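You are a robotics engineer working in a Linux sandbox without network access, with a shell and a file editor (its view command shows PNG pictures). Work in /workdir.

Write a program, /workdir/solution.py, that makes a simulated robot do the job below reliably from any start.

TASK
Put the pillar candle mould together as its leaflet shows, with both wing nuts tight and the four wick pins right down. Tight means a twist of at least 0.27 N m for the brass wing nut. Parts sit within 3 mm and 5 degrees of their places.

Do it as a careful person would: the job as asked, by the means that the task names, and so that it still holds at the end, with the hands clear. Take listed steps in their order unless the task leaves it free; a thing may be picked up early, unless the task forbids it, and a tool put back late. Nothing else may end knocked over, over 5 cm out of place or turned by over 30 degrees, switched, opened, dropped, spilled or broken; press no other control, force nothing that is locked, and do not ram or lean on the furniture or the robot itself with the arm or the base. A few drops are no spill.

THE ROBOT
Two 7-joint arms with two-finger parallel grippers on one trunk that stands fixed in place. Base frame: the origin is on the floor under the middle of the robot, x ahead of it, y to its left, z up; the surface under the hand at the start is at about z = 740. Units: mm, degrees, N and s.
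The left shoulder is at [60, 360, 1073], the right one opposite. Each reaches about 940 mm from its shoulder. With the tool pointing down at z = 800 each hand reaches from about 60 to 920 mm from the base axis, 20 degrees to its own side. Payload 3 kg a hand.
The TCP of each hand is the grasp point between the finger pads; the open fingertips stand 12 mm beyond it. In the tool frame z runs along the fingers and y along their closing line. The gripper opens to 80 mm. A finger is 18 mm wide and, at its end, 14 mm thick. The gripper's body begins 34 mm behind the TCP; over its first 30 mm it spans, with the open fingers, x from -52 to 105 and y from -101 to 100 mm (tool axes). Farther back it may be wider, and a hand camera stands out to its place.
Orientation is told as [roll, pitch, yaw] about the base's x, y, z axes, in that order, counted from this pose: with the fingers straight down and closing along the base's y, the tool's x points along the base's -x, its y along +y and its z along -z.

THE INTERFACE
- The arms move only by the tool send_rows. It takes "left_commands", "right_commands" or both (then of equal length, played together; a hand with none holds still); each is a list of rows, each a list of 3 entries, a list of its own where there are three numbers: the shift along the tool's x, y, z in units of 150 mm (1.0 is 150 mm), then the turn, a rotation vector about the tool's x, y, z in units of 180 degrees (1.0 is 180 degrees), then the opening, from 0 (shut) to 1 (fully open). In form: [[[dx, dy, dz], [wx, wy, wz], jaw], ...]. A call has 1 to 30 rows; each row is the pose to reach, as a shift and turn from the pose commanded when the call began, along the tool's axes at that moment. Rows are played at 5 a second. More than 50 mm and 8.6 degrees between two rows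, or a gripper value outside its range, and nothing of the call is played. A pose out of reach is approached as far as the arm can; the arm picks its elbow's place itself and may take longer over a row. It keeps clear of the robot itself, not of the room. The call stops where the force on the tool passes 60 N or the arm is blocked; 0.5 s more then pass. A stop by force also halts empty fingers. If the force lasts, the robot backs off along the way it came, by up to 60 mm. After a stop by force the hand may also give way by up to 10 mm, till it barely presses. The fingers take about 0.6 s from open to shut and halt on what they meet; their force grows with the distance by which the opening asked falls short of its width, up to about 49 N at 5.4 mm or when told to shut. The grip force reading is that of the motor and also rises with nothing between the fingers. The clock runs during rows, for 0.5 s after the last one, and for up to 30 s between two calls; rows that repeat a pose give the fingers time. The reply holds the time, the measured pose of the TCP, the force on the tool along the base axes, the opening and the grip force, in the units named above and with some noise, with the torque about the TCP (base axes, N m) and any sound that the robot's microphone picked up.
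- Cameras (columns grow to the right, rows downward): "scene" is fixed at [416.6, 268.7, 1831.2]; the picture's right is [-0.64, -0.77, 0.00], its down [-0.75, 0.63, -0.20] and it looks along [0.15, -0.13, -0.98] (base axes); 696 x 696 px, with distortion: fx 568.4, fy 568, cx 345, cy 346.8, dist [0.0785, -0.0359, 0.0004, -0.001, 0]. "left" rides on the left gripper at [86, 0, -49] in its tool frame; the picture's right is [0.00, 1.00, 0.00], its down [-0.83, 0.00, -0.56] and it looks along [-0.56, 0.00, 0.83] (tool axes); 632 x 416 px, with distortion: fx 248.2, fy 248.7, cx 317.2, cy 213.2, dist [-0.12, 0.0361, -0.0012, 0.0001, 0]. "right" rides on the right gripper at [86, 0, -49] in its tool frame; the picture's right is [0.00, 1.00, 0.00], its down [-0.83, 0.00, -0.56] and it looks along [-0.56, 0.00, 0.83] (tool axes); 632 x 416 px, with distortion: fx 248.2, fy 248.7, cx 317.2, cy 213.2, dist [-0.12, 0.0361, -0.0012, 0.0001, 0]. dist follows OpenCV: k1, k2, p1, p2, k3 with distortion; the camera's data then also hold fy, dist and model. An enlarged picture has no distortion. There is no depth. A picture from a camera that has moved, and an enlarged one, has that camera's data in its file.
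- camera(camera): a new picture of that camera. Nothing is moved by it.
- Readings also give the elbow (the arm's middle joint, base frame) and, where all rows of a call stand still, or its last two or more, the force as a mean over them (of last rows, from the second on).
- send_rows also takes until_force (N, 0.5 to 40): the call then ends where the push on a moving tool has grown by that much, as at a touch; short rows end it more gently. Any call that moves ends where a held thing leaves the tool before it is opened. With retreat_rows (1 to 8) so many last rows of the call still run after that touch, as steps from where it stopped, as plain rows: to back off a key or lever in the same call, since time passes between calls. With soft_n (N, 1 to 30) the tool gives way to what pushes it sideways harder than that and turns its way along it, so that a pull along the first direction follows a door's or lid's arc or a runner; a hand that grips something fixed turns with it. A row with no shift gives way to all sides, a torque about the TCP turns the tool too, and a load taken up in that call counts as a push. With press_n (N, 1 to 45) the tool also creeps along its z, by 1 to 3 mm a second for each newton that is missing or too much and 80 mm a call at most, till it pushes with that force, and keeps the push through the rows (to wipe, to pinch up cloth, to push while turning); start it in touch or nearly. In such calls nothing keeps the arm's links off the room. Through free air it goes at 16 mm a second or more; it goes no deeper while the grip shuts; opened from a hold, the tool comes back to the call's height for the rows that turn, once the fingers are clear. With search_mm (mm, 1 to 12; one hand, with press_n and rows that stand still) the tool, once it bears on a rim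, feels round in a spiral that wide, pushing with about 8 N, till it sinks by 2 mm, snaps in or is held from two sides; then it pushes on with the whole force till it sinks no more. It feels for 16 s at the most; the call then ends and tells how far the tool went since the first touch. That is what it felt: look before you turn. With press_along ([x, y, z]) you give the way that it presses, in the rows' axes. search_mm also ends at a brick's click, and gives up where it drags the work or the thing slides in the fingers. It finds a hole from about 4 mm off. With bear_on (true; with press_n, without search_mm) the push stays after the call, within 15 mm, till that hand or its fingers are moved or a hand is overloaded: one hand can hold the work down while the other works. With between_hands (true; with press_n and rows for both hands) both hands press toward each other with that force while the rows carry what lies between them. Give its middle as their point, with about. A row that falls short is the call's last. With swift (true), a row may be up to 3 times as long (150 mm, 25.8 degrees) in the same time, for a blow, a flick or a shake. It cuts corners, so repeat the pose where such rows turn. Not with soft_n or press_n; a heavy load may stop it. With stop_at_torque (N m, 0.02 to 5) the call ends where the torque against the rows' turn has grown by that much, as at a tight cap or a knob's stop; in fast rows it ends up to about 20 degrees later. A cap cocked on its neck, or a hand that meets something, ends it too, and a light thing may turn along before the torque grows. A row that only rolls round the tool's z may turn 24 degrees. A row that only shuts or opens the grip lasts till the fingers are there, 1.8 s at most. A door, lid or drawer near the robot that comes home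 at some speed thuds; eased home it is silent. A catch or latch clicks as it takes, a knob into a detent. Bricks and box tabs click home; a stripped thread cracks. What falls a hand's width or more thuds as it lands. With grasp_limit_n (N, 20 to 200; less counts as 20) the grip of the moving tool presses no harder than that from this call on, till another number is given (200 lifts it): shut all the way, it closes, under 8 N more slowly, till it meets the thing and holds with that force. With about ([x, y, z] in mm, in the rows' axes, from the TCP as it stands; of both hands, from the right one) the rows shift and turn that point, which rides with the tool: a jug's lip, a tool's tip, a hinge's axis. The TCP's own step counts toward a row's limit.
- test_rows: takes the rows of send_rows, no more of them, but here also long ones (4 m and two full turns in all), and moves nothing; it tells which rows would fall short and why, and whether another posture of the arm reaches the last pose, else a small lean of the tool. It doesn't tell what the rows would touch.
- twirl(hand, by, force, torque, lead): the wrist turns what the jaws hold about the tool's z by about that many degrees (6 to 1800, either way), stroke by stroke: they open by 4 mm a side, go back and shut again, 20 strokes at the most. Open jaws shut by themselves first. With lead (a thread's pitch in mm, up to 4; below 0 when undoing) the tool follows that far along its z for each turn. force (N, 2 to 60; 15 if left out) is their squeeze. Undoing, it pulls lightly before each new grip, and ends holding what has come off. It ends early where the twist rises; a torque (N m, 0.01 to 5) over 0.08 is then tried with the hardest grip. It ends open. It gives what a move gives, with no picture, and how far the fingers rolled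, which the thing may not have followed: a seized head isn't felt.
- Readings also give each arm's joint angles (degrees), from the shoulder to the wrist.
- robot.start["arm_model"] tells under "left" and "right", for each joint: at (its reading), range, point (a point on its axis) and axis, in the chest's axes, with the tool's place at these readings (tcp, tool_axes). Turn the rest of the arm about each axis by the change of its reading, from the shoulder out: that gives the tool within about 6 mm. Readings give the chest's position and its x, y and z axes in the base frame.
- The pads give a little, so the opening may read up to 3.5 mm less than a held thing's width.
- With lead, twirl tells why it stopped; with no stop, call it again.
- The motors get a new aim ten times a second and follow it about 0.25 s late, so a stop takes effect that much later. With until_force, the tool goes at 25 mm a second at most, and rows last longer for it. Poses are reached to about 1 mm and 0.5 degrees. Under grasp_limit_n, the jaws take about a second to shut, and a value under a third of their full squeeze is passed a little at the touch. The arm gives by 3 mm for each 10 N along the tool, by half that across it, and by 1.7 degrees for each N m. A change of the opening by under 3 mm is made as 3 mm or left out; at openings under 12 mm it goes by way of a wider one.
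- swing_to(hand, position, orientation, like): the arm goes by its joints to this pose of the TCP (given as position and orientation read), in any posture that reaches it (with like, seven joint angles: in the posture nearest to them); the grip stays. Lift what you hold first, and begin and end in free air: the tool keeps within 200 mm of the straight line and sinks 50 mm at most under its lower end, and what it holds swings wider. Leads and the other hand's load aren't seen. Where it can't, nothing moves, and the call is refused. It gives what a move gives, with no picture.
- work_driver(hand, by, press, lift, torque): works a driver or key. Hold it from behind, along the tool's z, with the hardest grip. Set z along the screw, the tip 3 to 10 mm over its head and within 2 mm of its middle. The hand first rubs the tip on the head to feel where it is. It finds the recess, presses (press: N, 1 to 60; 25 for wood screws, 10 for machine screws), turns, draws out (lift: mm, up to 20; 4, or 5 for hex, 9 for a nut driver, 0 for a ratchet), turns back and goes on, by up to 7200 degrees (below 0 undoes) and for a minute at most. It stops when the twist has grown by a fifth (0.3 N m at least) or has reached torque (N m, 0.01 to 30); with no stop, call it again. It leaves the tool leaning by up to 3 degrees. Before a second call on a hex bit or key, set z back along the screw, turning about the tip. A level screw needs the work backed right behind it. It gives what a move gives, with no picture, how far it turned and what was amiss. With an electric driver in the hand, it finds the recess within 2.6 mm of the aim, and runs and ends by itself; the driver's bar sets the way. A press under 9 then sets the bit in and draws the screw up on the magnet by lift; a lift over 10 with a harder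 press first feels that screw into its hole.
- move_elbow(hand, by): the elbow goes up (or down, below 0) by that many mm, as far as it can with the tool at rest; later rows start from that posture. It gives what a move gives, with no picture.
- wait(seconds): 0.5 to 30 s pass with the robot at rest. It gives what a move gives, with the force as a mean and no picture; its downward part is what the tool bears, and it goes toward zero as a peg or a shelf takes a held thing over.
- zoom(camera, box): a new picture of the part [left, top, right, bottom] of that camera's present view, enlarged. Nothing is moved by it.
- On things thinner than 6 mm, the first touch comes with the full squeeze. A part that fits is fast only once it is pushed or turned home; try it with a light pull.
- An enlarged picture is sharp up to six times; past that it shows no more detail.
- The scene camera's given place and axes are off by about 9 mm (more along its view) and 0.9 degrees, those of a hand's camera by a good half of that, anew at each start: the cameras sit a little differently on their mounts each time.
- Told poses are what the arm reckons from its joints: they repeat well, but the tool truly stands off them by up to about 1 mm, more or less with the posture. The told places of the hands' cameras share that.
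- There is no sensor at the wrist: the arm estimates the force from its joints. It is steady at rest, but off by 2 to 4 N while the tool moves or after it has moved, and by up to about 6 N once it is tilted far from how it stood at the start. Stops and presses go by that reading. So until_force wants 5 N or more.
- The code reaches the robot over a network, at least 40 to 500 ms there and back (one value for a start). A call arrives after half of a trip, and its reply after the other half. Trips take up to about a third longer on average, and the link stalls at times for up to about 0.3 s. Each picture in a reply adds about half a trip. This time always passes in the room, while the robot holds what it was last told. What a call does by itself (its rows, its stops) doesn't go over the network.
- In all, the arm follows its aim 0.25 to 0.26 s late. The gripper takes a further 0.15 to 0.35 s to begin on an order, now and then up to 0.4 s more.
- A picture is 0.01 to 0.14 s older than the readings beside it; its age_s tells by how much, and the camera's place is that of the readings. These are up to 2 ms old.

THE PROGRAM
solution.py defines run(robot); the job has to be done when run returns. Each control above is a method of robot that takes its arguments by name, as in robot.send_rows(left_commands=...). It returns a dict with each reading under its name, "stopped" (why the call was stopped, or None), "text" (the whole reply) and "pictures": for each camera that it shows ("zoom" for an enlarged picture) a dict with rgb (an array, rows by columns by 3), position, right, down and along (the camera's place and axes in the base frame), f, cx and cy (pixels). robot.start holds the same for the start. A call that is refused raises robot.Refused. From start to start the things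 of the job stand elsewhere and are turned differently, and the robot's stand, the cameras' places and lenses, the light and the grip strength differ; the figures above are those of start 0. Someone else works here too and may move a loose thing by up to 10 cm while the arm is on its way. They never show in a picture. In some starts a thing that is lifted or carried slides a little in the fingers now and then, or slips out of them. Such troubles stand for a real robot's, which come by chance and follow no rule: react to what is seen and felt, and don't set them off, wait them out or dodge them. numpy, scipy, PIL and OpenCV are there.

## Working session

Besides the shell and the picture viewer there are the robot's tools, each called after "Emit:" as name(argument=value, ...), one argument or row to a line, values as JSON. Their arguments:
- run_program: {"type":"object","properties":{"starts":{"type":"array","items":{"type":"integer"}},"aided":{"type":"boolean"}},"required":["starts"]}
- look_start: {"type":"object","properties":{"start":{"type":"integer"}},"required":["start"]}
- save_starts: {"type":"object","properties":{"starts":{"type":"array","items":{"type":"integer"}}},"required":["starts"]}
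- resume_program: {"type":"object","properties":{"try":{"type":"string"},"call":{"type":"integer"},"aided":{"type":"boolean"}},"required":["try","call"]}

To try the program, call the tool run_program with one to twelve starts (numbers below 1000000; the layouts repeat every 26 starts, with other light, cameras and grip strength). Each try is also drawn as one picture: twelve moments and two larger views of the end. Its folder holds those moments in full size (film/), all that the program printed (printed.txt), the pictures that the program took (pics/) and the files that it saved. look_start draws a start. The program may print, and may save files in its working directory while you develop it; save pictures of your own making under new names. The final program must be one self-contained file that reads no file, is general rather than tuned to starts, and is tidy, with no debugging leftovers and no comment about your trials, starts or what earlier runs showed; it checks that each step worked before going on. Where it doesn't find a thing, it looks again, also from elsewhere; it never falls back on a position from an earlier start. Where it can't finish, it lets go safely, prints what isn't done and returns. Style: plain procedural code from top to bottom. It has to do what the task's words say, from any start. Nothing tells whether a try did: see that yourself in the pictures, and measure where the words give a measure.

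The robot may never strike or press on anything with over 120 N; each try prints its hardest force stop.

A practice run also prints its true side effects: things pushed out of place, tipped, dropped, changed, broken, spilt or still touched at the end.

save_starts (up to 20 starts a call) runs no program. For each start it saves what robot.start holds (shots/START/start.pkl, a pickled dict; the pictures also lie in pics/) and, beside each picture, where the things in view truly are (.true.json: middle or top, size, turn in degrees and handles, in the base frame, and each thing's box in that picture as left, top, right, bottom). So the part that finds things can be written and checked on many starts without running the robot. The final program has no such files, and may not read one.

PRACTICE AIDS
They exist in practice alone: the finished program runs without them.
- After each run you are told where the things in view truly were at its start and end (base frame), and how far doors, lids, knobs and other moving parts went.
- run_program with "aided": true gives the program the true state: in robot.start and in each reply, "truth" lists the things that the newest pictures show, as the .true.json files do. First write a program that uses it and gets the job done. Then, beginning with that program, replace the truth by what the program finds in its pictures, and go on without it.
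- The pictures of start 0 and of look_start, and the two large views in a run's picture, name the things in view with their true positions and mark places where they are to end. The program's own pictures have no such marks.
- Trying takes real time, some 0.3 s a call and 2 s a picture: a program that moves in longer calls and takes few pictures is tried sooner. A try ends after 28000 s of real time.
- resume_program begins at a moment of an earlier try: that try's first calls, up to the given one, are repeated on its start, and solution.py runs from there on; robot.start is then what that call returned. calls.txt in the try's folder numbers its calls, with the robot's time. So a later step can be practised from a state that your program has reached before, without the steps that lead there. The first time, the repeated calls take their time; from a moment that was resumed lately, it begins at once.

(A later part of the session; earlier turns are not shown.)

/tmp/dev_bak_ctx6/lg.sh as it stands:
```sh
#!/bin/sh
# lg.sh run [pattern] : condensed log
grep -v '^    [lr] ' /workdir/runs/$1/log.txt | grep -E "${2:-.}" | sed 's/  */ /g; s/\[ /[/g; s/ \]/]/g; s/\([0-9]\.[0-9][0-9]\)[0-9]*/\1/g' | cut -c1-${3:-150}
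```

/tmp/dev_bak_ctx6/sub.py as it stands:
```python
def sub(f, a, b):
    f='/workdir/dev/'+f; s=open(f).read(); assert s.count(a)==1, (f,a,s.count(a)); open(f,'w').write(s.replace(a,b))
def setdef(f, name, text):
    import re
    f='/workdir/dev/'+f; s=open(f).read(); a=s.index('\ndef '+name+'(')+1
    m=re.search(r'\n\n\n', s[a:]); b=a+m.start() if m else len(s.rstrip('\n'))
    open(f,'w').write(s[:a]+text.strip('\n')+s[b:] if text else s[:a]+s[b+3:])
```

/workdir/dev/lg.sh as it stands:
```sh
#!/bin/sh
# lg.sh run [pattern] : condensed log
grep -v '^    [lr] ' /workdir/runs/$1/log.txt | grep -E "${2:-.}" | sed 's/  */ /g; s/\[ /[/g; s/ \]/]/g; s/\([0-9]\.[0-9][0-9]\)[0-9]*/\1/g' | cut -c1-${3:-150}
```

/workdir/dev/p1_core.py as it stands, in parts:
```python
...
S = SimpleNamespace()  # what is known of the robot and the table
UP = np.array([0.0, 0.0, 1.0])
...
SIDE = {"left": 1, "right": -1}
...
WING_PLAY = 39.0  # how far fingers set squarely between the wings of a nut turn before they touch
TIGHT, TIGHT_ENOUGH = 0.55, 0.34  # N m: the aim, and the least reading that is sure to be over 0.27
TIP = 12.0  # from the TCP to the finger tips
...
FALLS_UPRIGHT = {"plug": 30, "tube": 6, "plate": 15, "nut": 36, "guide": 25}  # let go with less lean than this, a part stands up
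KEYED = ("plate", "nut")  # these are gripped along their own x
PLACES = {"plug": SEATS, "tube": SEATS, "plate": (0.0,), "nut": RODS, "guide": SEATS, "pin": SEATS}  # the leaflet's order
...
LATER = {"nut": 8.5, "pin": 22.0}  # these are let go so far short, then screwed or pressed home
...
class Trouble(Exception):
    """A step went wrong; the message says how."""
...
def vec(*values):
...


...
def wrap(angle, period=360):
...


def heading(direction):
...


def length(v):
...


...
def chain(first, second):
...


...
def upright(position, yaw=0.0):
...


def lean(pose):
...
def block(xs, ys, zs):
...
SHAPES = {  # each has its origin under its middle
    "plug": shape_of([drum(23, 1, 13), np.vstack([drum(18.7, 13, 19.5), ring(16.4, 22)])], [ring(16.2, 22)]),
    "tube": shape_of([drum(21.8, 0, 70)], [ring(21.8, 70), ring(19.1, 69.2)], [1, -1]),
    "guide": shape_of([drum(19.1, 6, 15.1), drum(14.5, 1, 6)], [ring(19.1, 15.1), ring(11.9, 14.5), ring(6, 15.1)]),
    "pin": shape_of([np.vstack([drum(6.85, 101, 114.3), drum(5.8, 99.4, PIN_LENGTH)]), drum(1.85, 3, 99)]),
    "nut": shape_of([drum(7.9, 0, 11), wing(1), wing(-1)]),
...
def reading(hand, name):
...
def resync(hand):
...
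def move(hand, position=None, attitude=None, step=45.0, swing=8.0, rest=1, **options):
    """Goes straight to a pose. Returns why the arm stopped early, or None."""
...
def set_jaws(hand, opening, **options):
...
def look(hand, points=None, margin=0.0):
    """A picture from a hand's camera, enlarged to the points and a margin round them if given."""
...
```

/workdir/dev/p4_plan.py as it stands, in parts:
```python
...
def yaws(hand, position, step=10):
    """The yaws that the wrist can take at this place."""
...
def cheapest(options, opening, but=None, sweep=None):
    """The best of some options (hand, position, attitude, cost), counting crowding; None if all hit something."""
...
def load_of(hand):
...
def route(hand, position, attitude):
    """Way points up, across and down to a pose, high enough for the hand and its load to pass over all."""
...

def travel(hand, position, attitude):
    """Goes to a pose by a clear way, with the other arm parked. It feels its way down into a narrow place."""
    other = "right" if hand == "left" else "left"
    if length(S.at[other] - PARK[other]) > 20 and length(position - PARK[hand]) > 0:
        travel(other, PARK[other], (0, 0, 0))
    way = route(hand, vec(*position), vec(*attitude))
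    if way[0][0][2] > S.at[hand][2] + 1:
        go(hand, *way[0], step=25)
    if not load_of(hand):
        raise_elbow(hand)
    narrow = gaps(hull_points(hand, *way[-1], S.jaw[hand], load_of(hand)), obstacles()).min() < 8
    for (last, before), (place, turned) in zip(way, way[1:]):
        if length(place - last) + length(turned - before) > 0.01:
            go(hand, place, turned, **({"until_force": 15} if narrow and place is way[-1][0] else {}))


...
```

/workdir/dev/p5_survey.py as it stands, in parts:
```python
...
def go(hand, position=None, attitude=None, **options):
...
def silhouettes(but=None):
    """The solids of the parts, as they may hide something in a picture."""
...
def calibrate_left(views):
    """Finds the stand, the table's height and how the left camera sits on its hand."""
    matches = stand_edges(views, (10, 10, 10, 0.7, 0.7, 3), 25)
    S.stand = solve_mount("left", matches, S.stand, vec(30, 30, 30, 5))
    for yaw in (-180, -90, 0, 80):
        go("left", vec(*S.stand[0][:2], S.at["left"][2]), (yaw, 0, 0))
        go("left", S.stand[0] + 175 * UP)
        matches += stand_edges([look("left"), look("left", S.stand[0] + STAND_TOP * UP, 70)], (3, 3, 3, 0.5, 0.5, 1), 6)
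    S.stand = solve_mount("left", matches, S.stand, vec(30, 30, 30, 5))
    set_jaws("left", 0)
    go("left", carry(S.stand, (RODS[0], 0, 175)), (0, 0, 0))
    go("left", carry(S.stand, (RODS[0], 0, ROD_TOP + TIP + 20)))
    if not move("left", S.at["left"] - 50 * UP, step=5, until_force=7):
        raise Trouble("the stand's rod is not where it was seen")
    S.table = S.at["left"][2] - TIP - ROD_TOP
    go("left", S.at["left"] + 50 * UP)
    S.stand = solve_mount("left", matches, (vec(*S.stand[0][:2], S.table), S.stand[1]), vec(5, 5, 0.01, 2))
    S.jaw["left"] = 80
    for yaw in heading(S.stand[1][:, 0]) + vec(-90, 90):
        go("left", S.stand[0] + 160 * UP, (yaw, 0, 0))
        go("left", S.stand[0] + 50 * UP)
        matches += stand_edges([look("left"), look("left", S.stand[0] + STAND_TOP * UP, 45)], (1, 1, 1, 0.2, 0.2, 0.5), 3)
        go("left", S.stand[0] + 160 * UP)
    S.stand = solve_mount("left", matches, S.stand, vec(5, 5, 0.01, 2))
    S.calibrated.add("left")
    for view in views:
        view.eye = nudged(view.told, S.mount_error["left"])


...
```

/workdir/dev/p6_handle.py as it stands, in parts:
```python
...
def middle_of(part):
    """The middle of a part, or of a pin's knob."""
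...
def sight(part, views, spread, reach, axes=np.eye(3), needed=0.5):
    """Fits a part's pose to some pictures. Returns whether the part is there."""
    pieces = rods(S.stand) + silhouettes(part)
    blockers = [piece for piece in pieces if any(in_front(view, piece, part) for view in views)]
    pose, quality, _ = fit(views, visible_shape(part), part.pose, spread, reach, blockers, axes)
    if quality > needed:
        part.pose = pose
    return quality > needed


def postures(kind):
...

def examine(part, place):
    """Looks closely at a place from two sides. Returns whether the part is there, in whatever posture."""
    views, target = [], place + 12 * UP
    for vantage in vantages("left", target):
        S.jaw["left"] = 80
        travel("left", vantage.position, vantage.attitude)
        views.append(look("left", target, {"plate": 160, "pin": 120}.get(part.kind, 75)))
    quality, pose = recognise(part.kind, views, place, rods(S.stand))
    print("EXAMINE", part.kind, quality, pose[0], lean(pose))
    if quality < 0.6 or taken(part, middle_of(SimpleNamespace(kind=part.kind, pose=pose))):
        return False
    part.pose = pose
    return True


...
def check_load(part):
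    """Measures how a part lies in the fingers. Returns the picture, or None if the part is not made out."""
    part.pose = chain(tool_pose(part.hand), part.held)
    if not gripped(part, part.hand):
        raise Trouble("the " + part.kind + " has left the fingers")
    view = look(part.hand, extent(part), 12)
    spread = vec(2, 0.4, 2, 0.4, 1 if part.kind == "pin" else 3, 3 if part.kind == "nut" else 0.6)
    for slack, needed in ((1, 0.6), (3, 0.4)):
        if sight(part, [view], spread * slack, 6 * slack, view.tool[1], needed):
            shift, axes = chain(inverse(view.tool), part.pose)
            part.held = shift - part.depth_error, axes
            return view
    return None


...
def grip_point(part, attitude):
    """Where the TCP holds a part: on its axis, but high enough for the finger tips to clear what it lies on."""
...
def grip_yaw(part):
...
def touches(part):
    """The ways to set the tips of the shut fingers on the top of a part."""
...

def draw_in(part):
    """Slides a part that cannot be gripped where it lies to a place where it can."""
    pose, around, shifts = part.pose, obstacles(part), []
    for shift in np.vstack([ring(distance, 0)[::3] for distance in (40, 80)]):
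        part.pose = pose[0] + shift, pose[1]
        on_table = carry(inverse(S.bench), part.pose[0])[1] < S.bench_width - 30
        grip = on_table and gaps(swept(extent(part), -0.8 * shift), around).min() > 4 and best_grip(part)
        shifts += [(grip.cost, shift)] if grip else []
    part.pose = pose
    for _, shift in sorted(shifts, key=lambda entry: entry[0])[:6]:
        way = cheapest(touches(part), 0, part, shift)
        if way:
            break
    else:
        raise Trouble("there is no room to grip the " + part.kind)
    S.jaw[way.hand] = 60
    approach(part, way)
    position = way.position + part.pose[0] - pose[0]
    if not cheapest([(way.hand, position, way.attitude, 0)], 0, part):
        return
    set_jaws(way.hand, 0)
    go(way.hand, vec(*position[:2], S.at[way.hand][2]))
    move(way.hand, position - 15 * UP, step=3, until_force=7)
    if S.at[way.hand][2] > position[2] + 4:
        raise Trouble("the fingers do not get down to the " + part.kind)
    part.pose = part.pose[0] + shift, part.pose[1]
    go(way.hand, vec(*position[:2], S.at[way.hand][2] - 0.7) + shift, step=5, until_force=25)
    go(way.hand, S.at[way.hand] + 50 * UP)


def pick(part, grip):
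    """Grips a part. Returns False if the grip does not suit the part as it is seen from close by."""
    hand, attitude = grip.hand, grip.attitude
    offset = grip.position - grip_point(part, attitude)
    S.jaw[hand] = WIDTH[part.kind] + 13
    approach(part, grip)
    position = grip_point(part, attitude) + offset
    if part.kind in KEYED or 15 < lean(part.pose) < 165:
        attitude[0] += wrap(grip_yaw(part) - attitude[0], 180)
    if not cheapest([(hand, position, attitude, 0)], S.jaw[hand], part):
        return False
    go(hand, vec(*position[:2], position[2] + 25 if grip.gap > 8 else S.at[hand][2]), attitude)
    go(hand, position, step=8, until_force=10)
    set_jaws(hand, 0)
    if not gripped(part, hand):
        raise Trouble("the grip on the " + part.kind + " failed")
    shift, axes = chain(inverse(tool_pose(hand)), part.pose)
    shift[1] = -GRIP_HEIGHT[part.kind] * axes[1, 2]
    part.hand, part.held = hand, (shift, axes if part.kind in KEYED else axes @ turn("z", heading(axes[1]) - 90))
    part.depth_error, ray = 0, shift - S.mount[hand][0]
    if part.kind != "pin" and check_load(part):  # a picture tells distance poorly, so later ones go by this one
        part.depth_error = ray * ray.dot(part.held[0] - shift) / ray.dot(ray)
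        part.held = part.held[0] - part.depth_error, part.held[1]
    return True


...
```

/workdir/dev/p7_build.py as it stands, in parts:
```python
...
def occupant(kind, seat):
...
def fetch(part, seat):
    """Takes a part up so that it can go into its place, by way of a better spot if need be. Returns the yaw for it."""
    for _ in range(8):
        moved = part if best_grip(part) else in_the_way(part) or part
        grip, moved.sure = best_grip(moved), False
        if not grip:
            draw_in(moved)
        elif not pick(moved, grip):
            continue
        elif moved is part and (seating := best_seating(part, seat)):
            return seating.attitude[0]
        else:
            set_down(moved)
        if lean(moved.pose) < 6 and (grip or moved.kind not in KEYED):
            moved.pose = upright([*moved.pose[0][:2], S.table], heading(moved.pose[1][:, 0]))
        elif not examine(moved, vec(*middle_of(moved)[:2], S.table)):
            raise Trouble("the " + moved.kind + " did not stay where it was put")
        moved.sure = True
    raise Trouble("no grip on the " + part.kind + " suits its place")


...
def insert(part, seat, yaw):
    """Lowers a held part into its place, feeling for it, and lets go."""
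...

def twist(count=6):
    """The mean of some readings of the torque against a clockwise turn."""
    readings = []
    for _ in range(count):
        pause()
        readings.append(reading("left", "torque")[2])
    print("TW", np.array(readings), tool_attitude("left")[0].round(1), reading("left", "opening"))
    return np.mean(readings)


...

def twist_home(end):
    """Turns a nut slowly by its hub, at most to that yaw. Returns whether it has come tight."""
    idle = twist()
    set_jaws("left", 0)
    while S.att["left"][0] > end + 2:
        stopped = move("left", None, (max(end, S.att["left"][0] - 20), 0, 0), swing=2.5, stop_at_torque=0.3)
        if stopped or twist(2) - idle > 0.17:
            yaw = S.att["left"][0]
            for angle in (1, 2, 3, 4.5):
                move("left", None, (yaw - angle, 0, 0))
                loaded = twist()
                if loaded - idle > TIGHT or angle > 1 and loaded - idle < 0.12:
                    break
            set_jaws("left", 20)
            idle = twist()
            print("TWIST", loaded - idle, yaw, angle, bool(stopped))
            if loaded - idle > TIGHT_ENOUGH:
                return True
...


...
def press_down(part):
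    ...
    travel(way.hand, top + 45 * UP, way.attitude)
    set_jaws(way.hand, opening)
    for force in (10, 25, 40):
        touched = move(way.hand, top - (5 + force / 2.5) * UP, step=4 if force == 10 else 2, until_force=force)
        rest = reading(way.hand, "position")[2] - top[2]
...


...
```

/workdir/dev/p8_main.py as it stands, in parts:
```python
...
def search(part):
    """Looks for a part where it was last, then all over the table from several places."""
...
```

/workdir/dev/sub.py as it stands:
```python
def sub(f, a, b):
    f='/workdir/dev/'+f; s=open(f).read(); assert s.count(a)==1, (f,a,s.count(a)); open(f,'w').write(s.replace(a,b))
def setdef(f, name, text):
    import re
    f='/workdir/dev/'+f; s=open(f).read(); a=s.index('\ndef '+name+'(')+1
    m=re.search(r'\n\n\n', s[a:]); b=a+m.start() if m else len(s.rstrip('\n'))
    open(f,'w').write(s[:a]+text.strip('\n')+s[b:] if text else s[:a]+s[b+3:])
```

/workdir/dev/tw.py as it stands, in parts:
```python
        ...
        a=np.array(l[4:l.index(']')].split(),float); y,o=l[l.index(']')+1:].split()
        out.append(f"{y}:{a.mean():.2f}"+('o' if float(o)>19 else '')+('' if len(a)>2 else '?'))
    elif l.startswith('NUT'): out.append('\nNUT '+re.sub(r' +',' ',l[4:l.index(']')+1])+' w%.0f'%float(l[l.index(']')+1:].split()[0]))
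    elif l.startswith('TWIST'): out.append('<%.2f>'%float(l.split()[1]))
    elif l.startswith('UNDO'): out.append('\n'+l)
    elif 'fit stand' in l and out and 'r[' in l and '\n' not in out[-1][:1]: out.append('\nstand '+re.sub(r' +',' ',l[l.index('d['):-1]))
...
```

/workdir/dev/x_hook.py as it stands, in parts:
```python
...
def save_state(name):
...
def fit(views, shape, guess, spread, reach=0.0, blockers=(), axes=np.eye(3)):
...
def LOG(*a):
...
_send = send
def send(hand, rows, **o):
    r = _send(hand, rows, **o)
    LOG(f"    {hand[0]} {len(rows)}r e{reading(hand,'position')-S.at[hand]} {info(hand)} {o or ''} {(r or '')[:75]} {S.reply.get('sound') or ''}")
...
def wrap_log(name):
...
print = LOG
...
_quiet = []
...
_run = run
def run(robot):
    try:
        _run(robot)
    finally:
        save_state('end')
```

```bash
cd /workdir/dev; ./lg.sh 040_start8 | sed -n '/=== nut -128/,/REST nut/p' | head -16 | cut -c1-100; ./lg.sh 040_start8 | grep -A22 "not seen on its rod" | grep -v -E "fit stand|clear_hand|audit|look_at|recognise"| cut -c1-90; cat > de.py <<'EOF'
import sys,re,glob,numpy as np,collections
D=collections.defaultdict(list)
for f in sorted(sum((glob.glob('/workdir/runs/%s_*/log.txt'%a) for a in sys.argv[1:]),[])):
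    L=[l for l in open(f) if not l.startswith('    ')]
    for i,l in enumerate(L[:-2]):
        if l.startswith('pick') and L[i+1].startswith('  fit') and L[i+2].startswith('  fit'):
            d=np.array(re.search(r' d\[([^\]]*)\]',L[i+2]).group(1).split(),float)
            D[l.split()[1].split('@')[0]].append(round(d@[-.82,0,.57],1))
for k,v in D.items(): print(k,' '.join(map(str,v)))
EOF
python3 de.py 036 038 039 040
```

```text
=== nut -128.0 t547.8 T451
pick nut@[489.23 149.96 747.88] namespace(hand='left', position=array([4
 fit nut v96 q0.95 n75 d[-0.36 -1.12 0.3] r[-1.75 2.13 0.52]
 fit nut v97 q0.74 n53 d[0.2 0.12 -0.95] r[0.06 -0.86 0.03]
set_down nut@[489.41 149.19 749.]
 fit nut v98 q0.95 n54 d[0.79 -0.16 0.13] r[0.12 1.23 -0.14]
examine nut@[458.98 317.89 742.89] [459.73 319.92 740.7]
 recognise nut v[99, 100] at [459.73 319.92 740.7]
EXAMINE nut 0.91 [459.38 318.04 740.76] 0.87
pick nut@[459.38 318.04 740.76] namespace(hand='left', position=array([4
 fit nut v101 q0.97 n74 d[0.12 0.18 0.03] r[0.01 0.01 0.34]
 fit nut v102 q0.77 n56 d[-3.81 0.22 1.75] r[0.42 -8.39 0.94]
insert nut@[458.28 314.61 739.04] -128.0 61.18
 fit nut v103 q0.93 n57 d[-0.04 -0.67 0.78] r[0.01 8.93 -0.22]
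 fit plate v103 q0.63 n51 d[-0.25 0.16 0.] r[0. -0. 0.]
ARM [-0.25 0.16 0.] 0.63
Setback: the nut is not seen on its rod
 fit nut v112 q0.80 n65 d[0.13 0.17 -0.72] r[-0.09 0.01 0.34]
STATE nut t657.7
=== nut -128.0 t657.7 T605
screw_down nut@[701.63 258.71 851.48] 0.5
 fit nut v114 q0.92 n58 d[0.25 0.11 -0.03] r[-0.1 0.09 0.52]
NUT [0.25 0.11 7.74] 91.30 7.74
 fit nut v115 q0.85 n46 d[-0.25 0.12 -0.52] r[0. 0.01 0.45]
NUT [-0.25 0.12 6.49] -119.61 6.74
 fit nut v116 q0.85 n48 d[0.15 0.07 -0.23] r[-0.02 0.01 0.34]
NUT [0.15 0.07 5.89] 60.46 6.04
 fit nut v117 q0.87 n46 d[0.13 0.09 -0.2] r[-0.07 0.09 0.25]
NUT [0.13 0.09 5.22] -119.70 5.36
 fit nut v118 q0.85 n45 d[-0.05 -0.15 -0.25] r[0.01 0.06 0.25]
NUT [-0.05 -0.15 4.49] 60.25 4.58
 fit nut v119 q0.88 n47 d[0.06 0.14 0.03] r[-0.05 0. 0.18]
NUT [0.06 0.14 3.99] -119.73 3.95
plug -1.2 -1.3 -1.2 -5.4 -1.6 -0.9 -1.1 -1.0 -0.6 -1.1 -0.9 -1.2 -0.7 -0.8 -1.9 -1.6 -1.3 -1.2 -1.3 -1.3 -1.0 -1.2 -0.9 0.4 -1.0 -1.2 -0.8 -2.8 -0.8 -0.7 -0.7 -0.8 -0.5 -1.5 -0.9 -1.3 -0.1 3.5 -1.6 -1.6 -1.5 -0.6 -1.8 -1.1 -1.3 -1.3 -0.8 -0.7 -0.1 -0.6 -0.7 -1.1
tube -0.2 0.2 -0.3 -0.1 -0.4 -0.2 -0.2 -0.3 -0.5 -0.4 0.0 -0.5 -0.3 -0.5 -0.4 -0.2 -0.2 -0.3 -0.2 -0.3 -0.3 0.0 0.1 -0.4 -0.3 0.0 -0.3 -0.3 -0.4 -0.2 -0.3 0.3 -0.7 -0.2 -0.3 -0.3 -0.1 -0.3 -0.2 -0.1 0.4 0.8 -0.5 -0.1 -0.1 -0.6 -0.5
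plate -1.5 -1.7 -1.3 -1.8 -1.6 -0.7 -1.9 -2.0 -0.9 -1.4 -2.6 -2.3
nut -0.7 -0.4 0.1 0.0 1.4 -0.8 0.3 0.1 2.6 -0.2 0.1 -0.3 0.7 -0.9 -0.4 1.7 -0.4 0.8 -0.9 -0.1 1.6 -0.8 -0.5 -0.5 -0.3 -0.9 -0.2 -0.1 0.2 -0.5 -0.2 -0.2 0.9 -1.1 -0.9 -0.6 -1.3 0.4 -0.4 0.0 -0.5 -2.2 -0.4 0.5 -0.5 0.4 -0.2 -1.1 -0.7 4.1 0.2 -0.2 0.1
```

```bash
cd /workdir/dev; cat > /tmp/e3.py <<'EOF'
import sys; sys.path.insert(0,'/workdir/dev')
from sub import *
sub('p1_core.py','TIGHT, TIGHT_ENOUGH = 0.55, 0.34','TIGHT, TIGHT_ENOUGH = 0.5, 0.33')
sub('p1_core.py','KEYED = (','LOOKS_NEARER = {"plug": 1.1, "plate": 1.7}  # to the camera, by so much, when held\nKEYED = (')
sub('p5_survey.py','S.at["left"] - 50 * UP, step=5, until_force=7','S.at["left"] - 50 * UP, step=2.5, until_force=7')
sub('p6_handle.py','''            part.held = shift - part.depth_error, axes
''','''            ray = shift - S.mount[part.hand][0]
            part.held = shift + LOOKS_NEARER.get(part.kind, 0) * ray / length(ray), axes
''')
sub('p6_handle.py','''    part.depth_error, ray = 0, shift - S.mount[hand][0]
    if part.kind != "pin" and check_load(part):  # a picture tells distance poorly, so later ones go by this one
        part.depth_error = ray * ray.dot(part.held[0] - shift) / ray.dot(ray)
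        part.held = part.held[0] - part.depth_error, part.held[1]
''','')
sub('p6_handle.py','''def examine(part, place):''','''def stood_on_table(pose):
    return upright([*pose[0][:2], S.table], heading(pose[1][:, 0]))


def examine(part, place):''')
sub('p6_handle.py','''        return False
    part.pose = pose
    return True''','''        return False
    part.pose = stood_on_table(pose) if lean(pose) < 5 and pose[0][2] < S.table + 3 else pose
    return True''')
sub('p7_build.py','moved.pose = upright([*moved.pose[0][:2], S.table], heading(moved.pose[1][:, 0]))','moved.pose = stood_on_table(moved.pose)')
sub('p6_handle.py','''def draw_in(part):''','''def pinches(nut):
    """The ways to pinch a nut by its hub, with the wings sticking out on both sides."""
    middle = middle_of(nut)
    for hand in SIDE:
        for attitude in block(yaws(hand, middle, 6), (0, 15, -15, 30), (0,)):
            askew = abs(wrap(attitude[0] - grip_yaw(nut) - 90, 180))
            if askew < 40:
                cost = askew / 3 + abs(attitude[1]) / 10 + 10 * (hand == "right")
                yield hand, vec(*middle[:2], grip_point(nut, attitude)[2] + 0.7), attitude, cost


def draw_in(part):''')
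sub('p6_handle.py','''    part.pose = pose
    for _, shift in sorted(shifts, key=lambda entry: entry[0])[:6]:
        way = cheapest(touches(part), 0, part, shift)''','''    part.pose = pose
    holds, opening = (pinches, 46) if part.kind == "nut" else (touches, 0)
    for _, shift in sorted(shifts, key=lambda entry: entry[0])[:6]:
        way = cheapest(holds(part), opening, part, shift)''')
sub('p6_handle.py','''way.attitude, 0)], 0, part):
        return
    set_jaws(way.hand, 0)
    go(way.hand, vec(*position[:2], S.at[way.hand][2]))
    move(way.hand, position - 15 * UP, step=3, until_force=7)
    if S.at[way.hand][2] > position[2] + 4:
        raise Trouble("the fingers do not get down to the " + part.kind)
    part.pose = part.pose[0] + shift, part.pose[1]
    go(way.hand, vec(*position[:2], S.at[way.hand][2] - 0.7) + shift, step=5, until_force=25)
''','''way.attitude, 0)], opening, part):
        return
    set_jaws(way.hand, opening)
    go(way.hand, vec(*position[:2], S.at[way.hand][2]))
    move(way.hand, position - (0 if opening else 15) * UP, step=3, until_force=7)
    if S.at[way.hand][2] > position[2] + 4:
        raise Trouble("the fingers do not get down to the " + part.kind)
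    if opening:
        set_jaws(way.hand, 0)
    else:
        go(way.hand, S.at[way.hand] - 1.5 * UP)
    part.pose = part.pose[0] + shift, part.pose[1]
    go(way.hand, vec(*position[:2], S.at[way.hand][2]) + shift, step=5, until_force=25)
    set_jaws(way.hand, opening)
''')
sub('p4_plan.py','''def travel(hand, position, attitude):''','''def unwind_shoulder(hand):
    """Takes an arm whose shoulder has wound itself up into free air, and swings it back to its usual posture."""
    for place, turned in route(hand, vec(540, 380 * SIDE[hand], 1080), np.zeros(3)):
        move(hand, place, turned)
    S.reply = S.robot.swing_to(hand=hand, position=place.tolist(), orientation=[0, 0, 0], like=[0, 0, 0, 118, 0, 62, 0])
    resync(hand)


def travel(hand, position, attitude):''')
sub('p4_plan.py','''    way = route(hand, vec(*position), vec(*attitude))
''','''    if abs(reading(hand, "joint angles")[2]) > 80 and not load_of(hand):
        unwind_shoulder(hand)
    way = route(hand, vec(*position), vec(*attitude))
''')
sub('p7_build.py','def twist(count=6):','def twist(count):')
setdef('p7_build.py','twist_home','''
def stand_slip(rod):
    """By how many degrees the mould is seen to have turned clockwise about a rod."""
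    view, plate = look("left"), occupant("plate", 0)
    guesses = [chain(plate.pose, chain(upright((rod, 0, 0), -angle), upright((-rod, 0, 0)))) for angle in range(0, 13, 3)]
    fits = [fit([view], SHAPES["plate"], guess, (2, 3, 0.5, 0.2, 0.2, 1.5), 0, silhouettes(plate)) for guess in guesses]
    pose, quality, _ = max(fits, key=lambda result: result[1])
    print("SLIP", wrap(heading(plate.pose[1][:, 0]) - heading(pose[1][:, 0])), quality)
    return wrap(heading(plate.pose[1][:, 0]) - heading(pose[1][:, 0]))


def twist_home(rod, end):
    """Turns a nut slowly by its hub, at most to that yaw. Returns whether it has come tight."""
    idle, held = twist(1), 0
    set_jaws("left", 0)
    while S.att["left"][0] > end + 2:
        yaw = max(end, S.att["left"][0] - (8 if held > 0.2 else 16))
        move("left", None, (yaw, 0, 0), swing=4, rest=0, stop_at_torque=TIGHT)
        held = twist(3) - idle
        slipped = held > 0.2 and stand_slip(rod) > 3
        if slipped or held > TIGHT:
            loaded = twist(10)
            set_jaws("left", 20)
            idle = twist(1)  # each move shifts the reading, so this is taken again without one
            print("TWIST", loaded - idle, yaw, slipped)
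            if loaded - idle > (TIGHT_ENOUGH if slipped else TIGHT):
                return True
            if slipped:
                raise Trouble("the stand turns with the nut")
            set_jaws("left", 0)
    set_jaws("left", 20)
    return False
''')
sub('p7_build.py','twist_home(end)\n        turned','twist_home(nut.seat, end)\n        turned')
sub('p7_build.py','step=4 if force == 10 else 2, until_force=force)','step=2.5, until_force=force)')
sub('p7_build.py','''    set_jaws(way.hand, opening)
    for force''','''    set_jaws(way.hand, opening)
    go(way.hand, top + (LATER.get(part.kind, 0) + 12) * UP)
    for force''')
EOF
python3 /tmp/e3.py
cat > x_run.py <<'EOF'


_tn = tighten_nuts
def tighten_nuts():
    save_state('snug')
    _tn()
_ss = stand_slip
def stand_slip(rod):
    _quiet.append(1); r = _ss(rod); _quiet.pop(); return r
wrap_log('unwind_shoulder')
EOF
sed -i "s/    elif l.startswith('UNDO')/    elif l.startswith('SLIP'): out.append('s%.0f%s'%(float(l.split()[1]),'!'*(float(l.split()[2])<.6)))\n    elif l.startswith('UNDO')/; s/('' if len(a)>2 else '?')/('' if len(a)<5 else '*')/" tw.py
./mk.sh x_hook.py x_run.py
```

```text
(no output)
```

Emit:
run_program(
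  starts=[2,7,6,15],
)

```text
start 2: the program ran to its end; ended at 2454 s after 1376 calls; force stops 0; side effects: none; picture: runs/041_start2/film.png
truly, at the start (base frame, mm): mould stand middle [640.0, 180.0, 787.0], turned -88.0 degrees; red tip plug middle [374.0, 462.0, 741.0], turned 76.0 degrees; mould tube middle [609.0, 386.0, 765.0], turned -72.0 degrees; blue pin guide middle [630.0, -53.0, 737.0], turned 120.0 degrees; wick pin middle [745.0, -163.0, 794.0], turned -60.0 degrees; red tip plug middle [443.0, 203.0, 741.0], turned -95.0 degrees; mould tube middle [519.0, 392.0, 765.0], turned -166.0 degrees; blue pin guide middle [486.0, -124.0, 737.0], turned 105.0 degrees; wick pin middle [782.0, -141.0, 794.0], turned -60.0 degrees; red tip plug middle [366.0, 233.0, 741.0], turned 142.0 degrees; mould tube middle [697.0, 381.0, 765.0], turned 75.0 degrees; blue pin guide middle [565.0, 63.0, 737.0], turned 72.0 degrees; wick pin middle [819.0, -118.0, 794.0], turned -60.0 degrees; red tip plug middle [741.0, 489.0, 741.0], turned -40.0 degrees; mould tube middle [815.0, 448.0, 765.0], turned 0.0 degrees; blue pin guide middle [768.0, -10.0, 737.0], turned -173.0 degrees
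truly, at the end (base frame, mm): mould stand middle [640.0, 181.0, 787.0], turned -88.0 degrees; red tip plug middle [643.0, 99.0, 753.0], turned 83.0 degrees; mould tube middle [641.0, 153.0, 790.0], turned -61.0 degrees; blue pin guide middle [630.0, -53.0, 737.0], turned 120.0 degrees; wick pin middle [745.0, -163.0, 794.0], turned -60.0 degrees; red tip plug middle [639.0, 207.0, 753.0], turned -65.0 degrees; mould tube middle [637.0, 260.0, 790.0], turned -163.0 degrees; blue pin guide middle [486.0, -124.0, 737.0], turned 105.0 degrees; wick pin middle [782.0, -141.0, 794.0], turned -60.0 degrees; red tip plug middle [637.0, 261.0, 753.0], turned -8.0 degrees; mould tube middle [643.0, 99.0, 790.0], turned 70.0 degrees; blue pin guide middle [565.0, 63.0, 737.0], turned 72.0 degrees; wick pin middle [819.0, -118.0, 794.0], turned -60.0 degrees; red tip plug middle [641.0, 153.0, 753.0], turned -79.0 degrees; mould tube middle [639.0, 207.0, 790.0], turned 3.0 degrees; blue pin guide middle [768.0, -10.0, 737.0], turned -173.0 degrees

start 7: the program ran to its end; ended at 1519 s after 948 calls; force stops 0; side effects: none; picture: runs/041_start7/film.png
truly, at the start (base frame, mm): mould stand middle [649.0, 128.0, 802.0], turned -93.0 degrees; red tip plug middle [767.0, 327.0, 756.0], turned -128.0 degrees; mould tube middle [915.0, 372.0, 780.0], turned -44.0 degrees; blue pin guide middle [544.0, -55.0, 752.0], turned 178.0 degrees; wick pin middle [665.0, -153.0, 809.0], turned -127.0 degrees; red tip plug middle [519.0, 121.0, 756.0], turned -80.0 degrees; mould tube middle [659.0, 455.0, 780.0], turned 138.0 degrees; blue pin guide middle [592.0, -165.0, 752.0], turned -16.0 degrees; wick pin middle [698.0, -178.0, 809.0], turned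 -127.0 degrees; red tip plug middle [575.0, 304.0, 756.0], turned 176.0 degrees; mould tube middle [482.0, 403.0, 780.0], turned -89.0 degrees; blue pin guide middle [422.0, -39.0, 752.0], turned -160.0 degrees; wick pin middle [735.0, -203.0, 809.0], turned -127.0 degrees; red tip plug middle [553.0, 475.0, 756.0], turned 2.0 degrees; mould tube middle [822.0, 410.0, 780.0], turned 108.0 degrees; blue pin guide middle [497.0, -137.0, 752.0], turned -143.0 degrees
truly, at the end (base frame, mm): mould stand middle [649.0, 128.0, 802.0], turned -93.0 degrees; red tip plug middle [653.0, 210.0, 768.0], turned 161.0 degrees; mould tube middle [915.0, 372.0, 780.0], turned -44.0 degrees; blue pin guide middle [544.0, -55.0, 752.0], turned 178.0 degrees; wick pin middle [665.0, -153.0, 809.0], turned -127.0 degrees; red tip plug middle [650.0, 155.0, 768.0], turned -80.0 degrees; mould tube middle [659.0, 455.0, 780.0], turned 138.0 degrees; blue pin guide middle [592.0, -165.0, 752.0], turned -16.0 degrees; wick pin middle [698.0, -178.0, 809.0], turned -127.0 degrees; red tip plug middle [648.0, 101.0, 768.0], turned 179.0 degrees; mould tube middle [482.0, 403.0, 780.0], turned -89.0 degrees; blue pin guide middle [422.0, -39.0, 752.0], turned -160.0 degrees; wick pin middle [735.0, -203.0, 809.0], turned -127.0 degrees; red tip plug middle [500.0, 260.0, 756.0], turned 35.0 degrees; mould tube middle [822.0, 410.0, 780.0], turned 108.0 degrees; blue pin guide middle [497.0, -137.0, 752.0], turned -143.0 degrees

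start 6: the program did not end by itself; ended at 6128 s after 3963 calls; force stops 0; side effects: pm nut1 is still touched; picture: runs/041_start6/film.png
truly, at the start (base frame, mm): mould stand middle [615.0, 132.0, 788.0], turned -90.0 degrees; red tip plug middle [401.0, 61.0, 743.0], turned -107.0 degrees; mould tube middle [530.0, 408.0, 767.0], turned -115.0 degrees; blue pin guide middle [596.0, -133.0, 739.0], turned 17.0 degrees; wick pin middle [638.0, -249.0, 795.0], turned -76.0 degrees; red tip plug middle [873.0, 443.0, 743.0], turned -149.0 degrees; mould tube middle [684.0, 399.0, 767.0], turned -13.0 degrees; blue pin guide middle [524.0, -40.0, 739.0], turned 115.0 degrees; wick pin middle [678.0, -239.0, 795.0], turned -76.0 degrees; red tip plug middle [373.0, 266.0, 743.0], turned -47.0 degrees; mould tube middle [781.0, 246.0, 767.0], turned -35.0 degrees; blue pin guide middle [689.0, -81.0, 739.0], turned 78.0 degrees; wick pin middle [721.0, -226.0, 795.0], turned -76.0 degrees; red tip plug middle [783.0, 420.0, 743.0], turned -122.0 degrees; mould tube middle [478.0, 310.0, 767.0], turned -161.0 degrees; blue pin guide middle [897.0, -219.0, 739.0], turned -131.0 degrees
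truly, at the end (base frame, mm): mould stand middle [567.0, 139.0, 788.0], turned -97.0 degrees; red tip plug middle [577.0, 221.0, 755.0], turned -170.0 degrees; mould tube middle [571.0, 168.0, 791.0], turned -72.0 degrees; blue pin guide middle [596.0, -133.0, 739.0], turned 17.0 degrees; wick pin middle [638.0, -249.0, 795.0], turned -76.0 degrees; red tip plug middle [556.0, 59.0, 754.0], turned 20.0 degrees; mould tube middle [578.0, 222.0, 791.0], turned -10.0 degrees; blue pin guide middle [524.0, -40.0, 739.0], turned 115.0 degrees; wick pin middle [678.0, -239.0, 795.0], turned -76.0 degrees; red tip plug middle [564.0, 113.0, 754.0], turned -54.0 degrees; mould tube middle [564.0, 114.0, 791.0], turned -25.0 degrees; blue pin guide middle [689.0, -81.0, 739.0], turned 78.0 degrees; wick pin middle [721.0, -226.0, 795.0], turned -76.0 degrees; red tip plug middle [571.0, 168.0, 754.0], turned -142.0 degrees; mould tube middle [557.0, 59.0, 791.0], turned 132.0 degrees; blue pin guide middle [897.0, -219.0, 739.0], turned -131.0 degrees

start 15: the program ran to its end; ended at 2080 s after 1336 calls; force stops 0; side effects: pm nut0 on the floor; picture: runs/041_start15/film.png
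truly, at the start (base frame, mm): mould stand middle [640.0, 146.0, 806.0], turned -92.0 degrees; red tip plug middle [401.0, 309.0, 760.0], turned 0.0 degrees; mould tube middle [487.0, 266.0, 784.0], turned 120.0 degrees; blue pin guide middle [889.0, -137.0, 756.0], turned -84.0 degrees; wick pin middle [681.0, -147.0, 813.0], turned -86.0 degrees; red tip plug middle [608.0, 347.0, 760.0], turned 141.0 degrees; mould tube middle [615.0, 428.0, 784.0], turned -35.0 degrees; blue pin guide middle [419.0, 206.0, 756.0], turned -77.0 degrees; wick pin middle [723.0, -145.0, 813.0], turned -86.0 degrees; red tip plug middle [941.0, 421.0, 760.0], turned -152.0 degrees; mould tube middle [714.0, 443.0, 784.0], turned -99.0 degrees; blue pin guide middle [489.0, 40.0, 756.0], turned -152.0 degrees; wick pin middle [767.0, -140.0, 813.0], turned -86.0 degrees; red tip plug middle [706.0, 352.0, 760.0], turned 45.0 degrees; mould tube middle [814.0, 417.0, 784.0], turned -87.0 degrees; blue pin guide middle [590.0, -157.0, 756.0], turned -10.0 degrees
truly, at the end (base frame, mm): mould stand middle [640.0, 146.0, 806.0], turned -91.0 degrees; red tip plug middle [642.0, 226.0, 772.0], turned 35.0 degrees; mould tube middle [642.0, 227.0, 809.0], turned 124.0 degrees; blue pin guide middle [889.0, -137.0, 756.0], turned -84.0 degrees; wick pin middle [681.0, -147.0, 813.0], turned -86.0 degrees; red tip plug middle [639.0, 119.0, 772.0], turned 174.0 degrees; mould tube middle [638.0, 65.0, 809.0], turned -129.0 degrees; blue pin guide middle [419.0, 206.0, 756.0], turned -77.0 degrees; wick pin middle [723.0, -145.0, 813.0], turned -86.0 degrees; red tip plug middle [637.0, 65.0, 772.0], turned -177.0 degrees; mould tube middle [641.0, 172.0, 809.0], turned -88.0 degrees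; blue pin guide middle [489.0, 40.0, 756.0], turned -152.0 degrees; wick pin middle [767.0, -140.0, 813.0], turned -86.0 degrees; red tip plug middle [641.0, 172.0, 772.0], turned 36.0 degrees; mould tube middle [640.0, 118.0, 809.0], turned 3.0 degrees; blue pin guide middle [590.0, -157.0, 756.0], turned -10.0 degrees
```

```bash
cd /workdir/dev; cat > sm.sh <<'EOF'
#!/bin/sh
for d in /workdir/runs/$1_*; do r=$(basename $d); echo "== $r"; ./lg.sh $r "Setback|Stopped|Not done|put together|STATE (plate|snug|guide|pin|end)|TWIST|While|draw_in|unwind|not in its" 100 | sed 's/the arm stopped on its way: //; s/STATE //' | uniq -c | sed 's/^ *1 //' | head -${2:-30} | tr '\n' ';'; echo; done
EOF
chmod +x sm.sh; ./sm.sh 041
```

```text
== 041_start15
Setback: the grip on the plug failed;draw_in plug@[941.09 418.93 749.4];draw_in plug@[908.55 443.96 749.4];Setback: the plug is not where it was;draw_in plug@[851.49 455.85 752.36];Setback: the plug is not where it was;Setback: stopped in row 7 (left hand): the held thing left the tool; the;plate t662.3;unwind_shoulder left;Setback: the grip on the nut failed;unwind_shoulder left;      2 Setback: the grip on the nut failed;      5 Setback: a nut is nowhere to be seen;unwind_shoulder left;Setback: a nut is nowhere to be seen;Not done: nut, guide, guide, guide, guide, pin, pin, pin, pin, tightening the nuts;end t2079.6;
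== 041_start2
plate t358.0;draw_in nut@[533.05 317.09 738.66];Setback: the nut did not stay where it was put;      7 Setback: a nut is nowhere to be seen;Not done: nut, guide, guide, guide, guide, pin, pin, pin, pin, tightening the nuts;end t2453.6;
== 041_start6
Setback: stopped in row 4 (left hand): the force on the tool changed by ;Setback: stopped in row 7 (left hand): the held thing left the tool; the;Setback: the tube did not stay where it was put;plate t710.5;Setback: the nut is not where it was;unwind_shoulder left;snug t1290.4;TWIST 0.19 -84.6 True;Setback: the stand turns with the nut;snug t2422.6;TWIST 0.11 -98.19 True;Setback: the stand turns with the nut;snug t2911.5;TWIST 0.35 -104.5 True;Setback: the stand is not where it was;snug t3137.5;TWIST 0.42 -107.80 True;TWIST 0.29 -81.29 True;Setback: the stand turns with the nut;snug t5785.9;TWIST 0.39 -104.0 True;
== 041_start7
Setback: stopped in row 5 (left hand): the held thing left the tool; the;unwind_shoulder left;Setback: the grip on the plug failed;Setback: no grip on the plug suits its place;Setback: stopped in row 9 (left hand): the held thing left the tool; the;Setback: fell short;While putting down: fell short;Setback: the plug is not made out in the fingers;Setback: no grip on the plug suits its place;Setback: stopped in row 21 (left hand): the held thing left the tool; th;Not done: plug, tube, tube, tube, tube, plate, nut, nut, guide, guide, guide, guide, pin, pin, pin, ;end t1519.0;
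```

```bash
cd /workdir/dev; python3 - <<'EOF'
from sub import *
sub('x_hook.py','''def send(hand, rows, **o):
''','''LIMIT = [3600, 9]
def send(hand, rows, **o):
    if time.time() - _t0 > LIMIT[0] or sum(l.startswith('Setback') for l in _log) > LIMIT[1]: raise SystemError('dev cutoff')
''')
sub('x_hook.py','''        _run(robot)
    finally:''','''        _run(robot)
    except SystemError as e:
        LOG("Stopped:", e)
    finally:''')
EOF
python3 tw.py 041_start6 | cut -c1-420 | head -24; python3 tw.py 041_start6 | grep NUT | cut -c1-32 | tail -n +20 | tr '\n' ' ' | sed 's/NUT//g' | cut -c1-1200
```

```text
NUT [-0.61 -0.29 1.65] w-69 
NUT [-0.94 -0.22 1.29] w-69 -69.1:-0.01o -85.1:-0.10 -100.9:-0.20 -117.3:-0.15 -133.2:0.07 -148.9:-0.11 -165.0:-0.02 -181.1:-0.04 
NUT [-1.08 -0.09 0.62] w180 -0.3:0.10o -16.2:0.17 -32.1:0.02 -48.2:-0.32 -64.5:-0.05 -80.2:-0.07 -96.3:-0.10 -112.2:-0.06 -120.6:-0.01 -136.6:-0.16 -140.6:-0.05 -146.8:-0.10 -162.6:-0.01 -169.3:0.01 -172.2:-0.19 -174.4:-0.09 -174.8:-0.12 -175.8:-0.24 -178.9:-0.10 -180.3:0.00 
NUT [-1.17 -0.15 -0.1 ] w25 25.1:-0.10o 9.3:-0.11 -6.9:-0.13 -9.7:-0.01 -11.1:0.07 -11.8:0.08 -13.2:-0.05 -13.5:-0.08 -13.7:-0.13 -14.2:-0.09 -15.2:-0.28 -16.4:-0.06 -17.4:-0.32 -18.2:-0.22 -18.8:-0.16 -20.2:-0.04 -23.4:-0.20 -24.4:-0.03 -31.1:-0.04 -31.4:0.03 -31.8:-0.03 -32.0:-0.13 -32.7:0.07 -33.6:0.03 -34.6:0.03 -35.2:-0.05 -35.4:0.02 -35.8:0.06 -36.3:-0.09 -36.6:-0.05 -37.5:0.07 -37.9:0.03 -38.1:-0.19 -38.4:0.06
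stand d[-1.55 -0.59 -0. ] r[0. 0. 0.58] 
NUT [-1.19 -0. 0.06] w130 -50.0:-0.21o -50.3:-0.17 -51.4:-0.32 -52.9:-0.14 -54.7:-0.19 -70.4:-0.05 -70.9:-0.25 -71.4:-0.21 -71.6:-0.16 -72.4:-0.12 -72.4:-0.16 -72.7:0.05 s1 -73.5:-0.01 s1 -73.7:-0.10 -73.8:0.02 s1 -74.0:0.14 s1 -74.0:0.03 s1 -74.5:-0.10 -74.4:0.05 s-1! -74.3:-0.08 -74.4:-0.01 -74.6:0.01 s-0! -76.3:0.18 s-1! -76.2:-0.05 -76.0:0.08 s-1! -76.2:0.05 s1! -76.7:0.14 s1! -76.7:-0.01 s-2! -77.2:-0.09 -77.2:-
stand d[-2.58 0.79 -0. ] r[-0. -0. 0.12] 
NUT [-0.77 -0. 0.17] w123 -57.2:0.00o -73.4:-0.28 -77.8:-0.31 -79.3:-0.38 -79.9:-0.26 -80.6:-0.15 -80.9:-0.17 -81.3:-0.01 -81.5:-0.18 -81.8:-0.10 -81.9:-0.26 -82.5:0.05 -82.4:0.06 -82.3:-0.10 -82.4:-0.03 -83.5:0.06 -84.4:0.17 -84.8:0.20 s2! -84.8:0.11 -84.9:-0.00 -84.8:0.14 -85.3:0.22 s2! -85.5:0.16 -86.0:0.05 -86.5:0.20 -86.6:0.07 -88.0:0.13 -88.0:0.21 s3! -88.0:0.15* -87.9:-0.20o <0.35> 
stand d[-0.89 0.15 -0. ] r[-0. 0. -0.33] 
NUT [-1.36 -0.03 0.05] w119 -61.0:-0.07o -63.9:-0.29 -65.4:-0.27 -81.3:-0.13 -83.0:-0.13 -83.3:-0.03 -83.7:0.08 -83.8:-0.05 -83.9:-0.11 -83.9:-0.03 -83.9:0.07 -84.2:-0.03 -84.4:-0.03 -84.6:0.01 -84.7:-0.15 -85.0:0.18 s1 -85.2:-0.06 -85.3:-0.08 -85.4:-0.11 -85.6:0.15 s0! -85.7:0.05 -86.1:0.13 -86.0:0.05 -86.2:-0.18 -86.4:-0.05 -87.2:0.14 s2! -87.1:-0.02 -87.1:-0.21 -87.5:0.05 -87.7:0.01 -87.6:-0.06 -87.7:-0.07 -87.9:-
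stand d[-4.73 -1.87 -0.01] r[-0. 0. -1.94] 
NUT [-0.68 0.12 1.28] w148 -31.8:-0.08o -47.8:-0.03 -63.6:-0.20 -73.4:-0.17 -89.3:-0.25 -105.5:0.01 -121.4:-0.09 -137.3:-0.12 -151.6:0.12 -160.0:0.15 s-1 
NUT [-0.95 0.2 0.41] w22 22.4:-0.01o 7.8:-0.09 0.7:-0.14 -15.1:-0.19 -31.4:-0.03 -37.5:-0.09 -53.2:-0.15 -67.5:0.02 -70.6:-0.06 -70.7:0.06 -70.8:-0.01 -70.8:-0.11 -70.6:-0.17 -70.6:-0.07 -70.7:-0.01 -70.6:-0.10 -70.6:-0.13 -70.7:-0.08 -70.8:0.03 -70.8:-0.13 -70.9:0.16 -70.9:-0.03 -70.9:0.15 -70.9:0.03 -70.8:-0.04 -70.8:-0.02 -70.8:-0.13 -70.8:0.01 -70.6:0.02 -70.6:-0.05 -70.5:0.03 -70.6:-0.12 -70.6:-0.11 -70.6:-0.08 
stand d[-0.04 4.54 0. ] r[ 0. -0. -0.6] 
NUT [-0.7 -0.08 0.08] w120 -60.1:-0.06o -76.4:-0.31 -82.8:-0.27 -84.4:-0.28 -84.6:-0.25 -84.6:-0.26 -84.5:-0.21 -84.5:-0.22 -85.1:-0.06 -85.3:0.07 -85.8:-0.01 -85.8:0.05 -86.0:-0.04 -86.0:-0.18 -86.3:0.01 -86.3:-0.13 -86.4:-0.16 -86.4:-0.03 -86.9:-0.08 -87.5:0.02 -87.4:0.20 s10! -87.3:0.24* -87.8:-0.15o <0.39> 
stand d[-2.91 0.03 -0.02] r[ 0. -0. -1.52] 
NUT [-0.21 0.03 0.49] w142 -38.4:-0.14o -40.5:-0.09 -56.4:-0.03 -62.4:-0.25 -63.0:0.08 s0 -63.9:-0.13 -64.3:-0.10 -64.6:-0.06 -64.7:-0.12 -64.8:0.06 -64.9:-0.08 -65.0:-0.12 -65.2:0.00 -65.8:-0.10 -65.7:-0.16 -65.5:-0.10 -65.7:-0.14 -65.5:-0.16 -65.7:-0.19 -65.8:-0.11 -65.6:-0.05 -65.4:-0.07 -65.4:-0.06 -65.4:-0.21 -65.3:-0.13 -65.0:-0.16 -65.4:-0.12 -65.5:-0.21 -65.5:-0.02
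```

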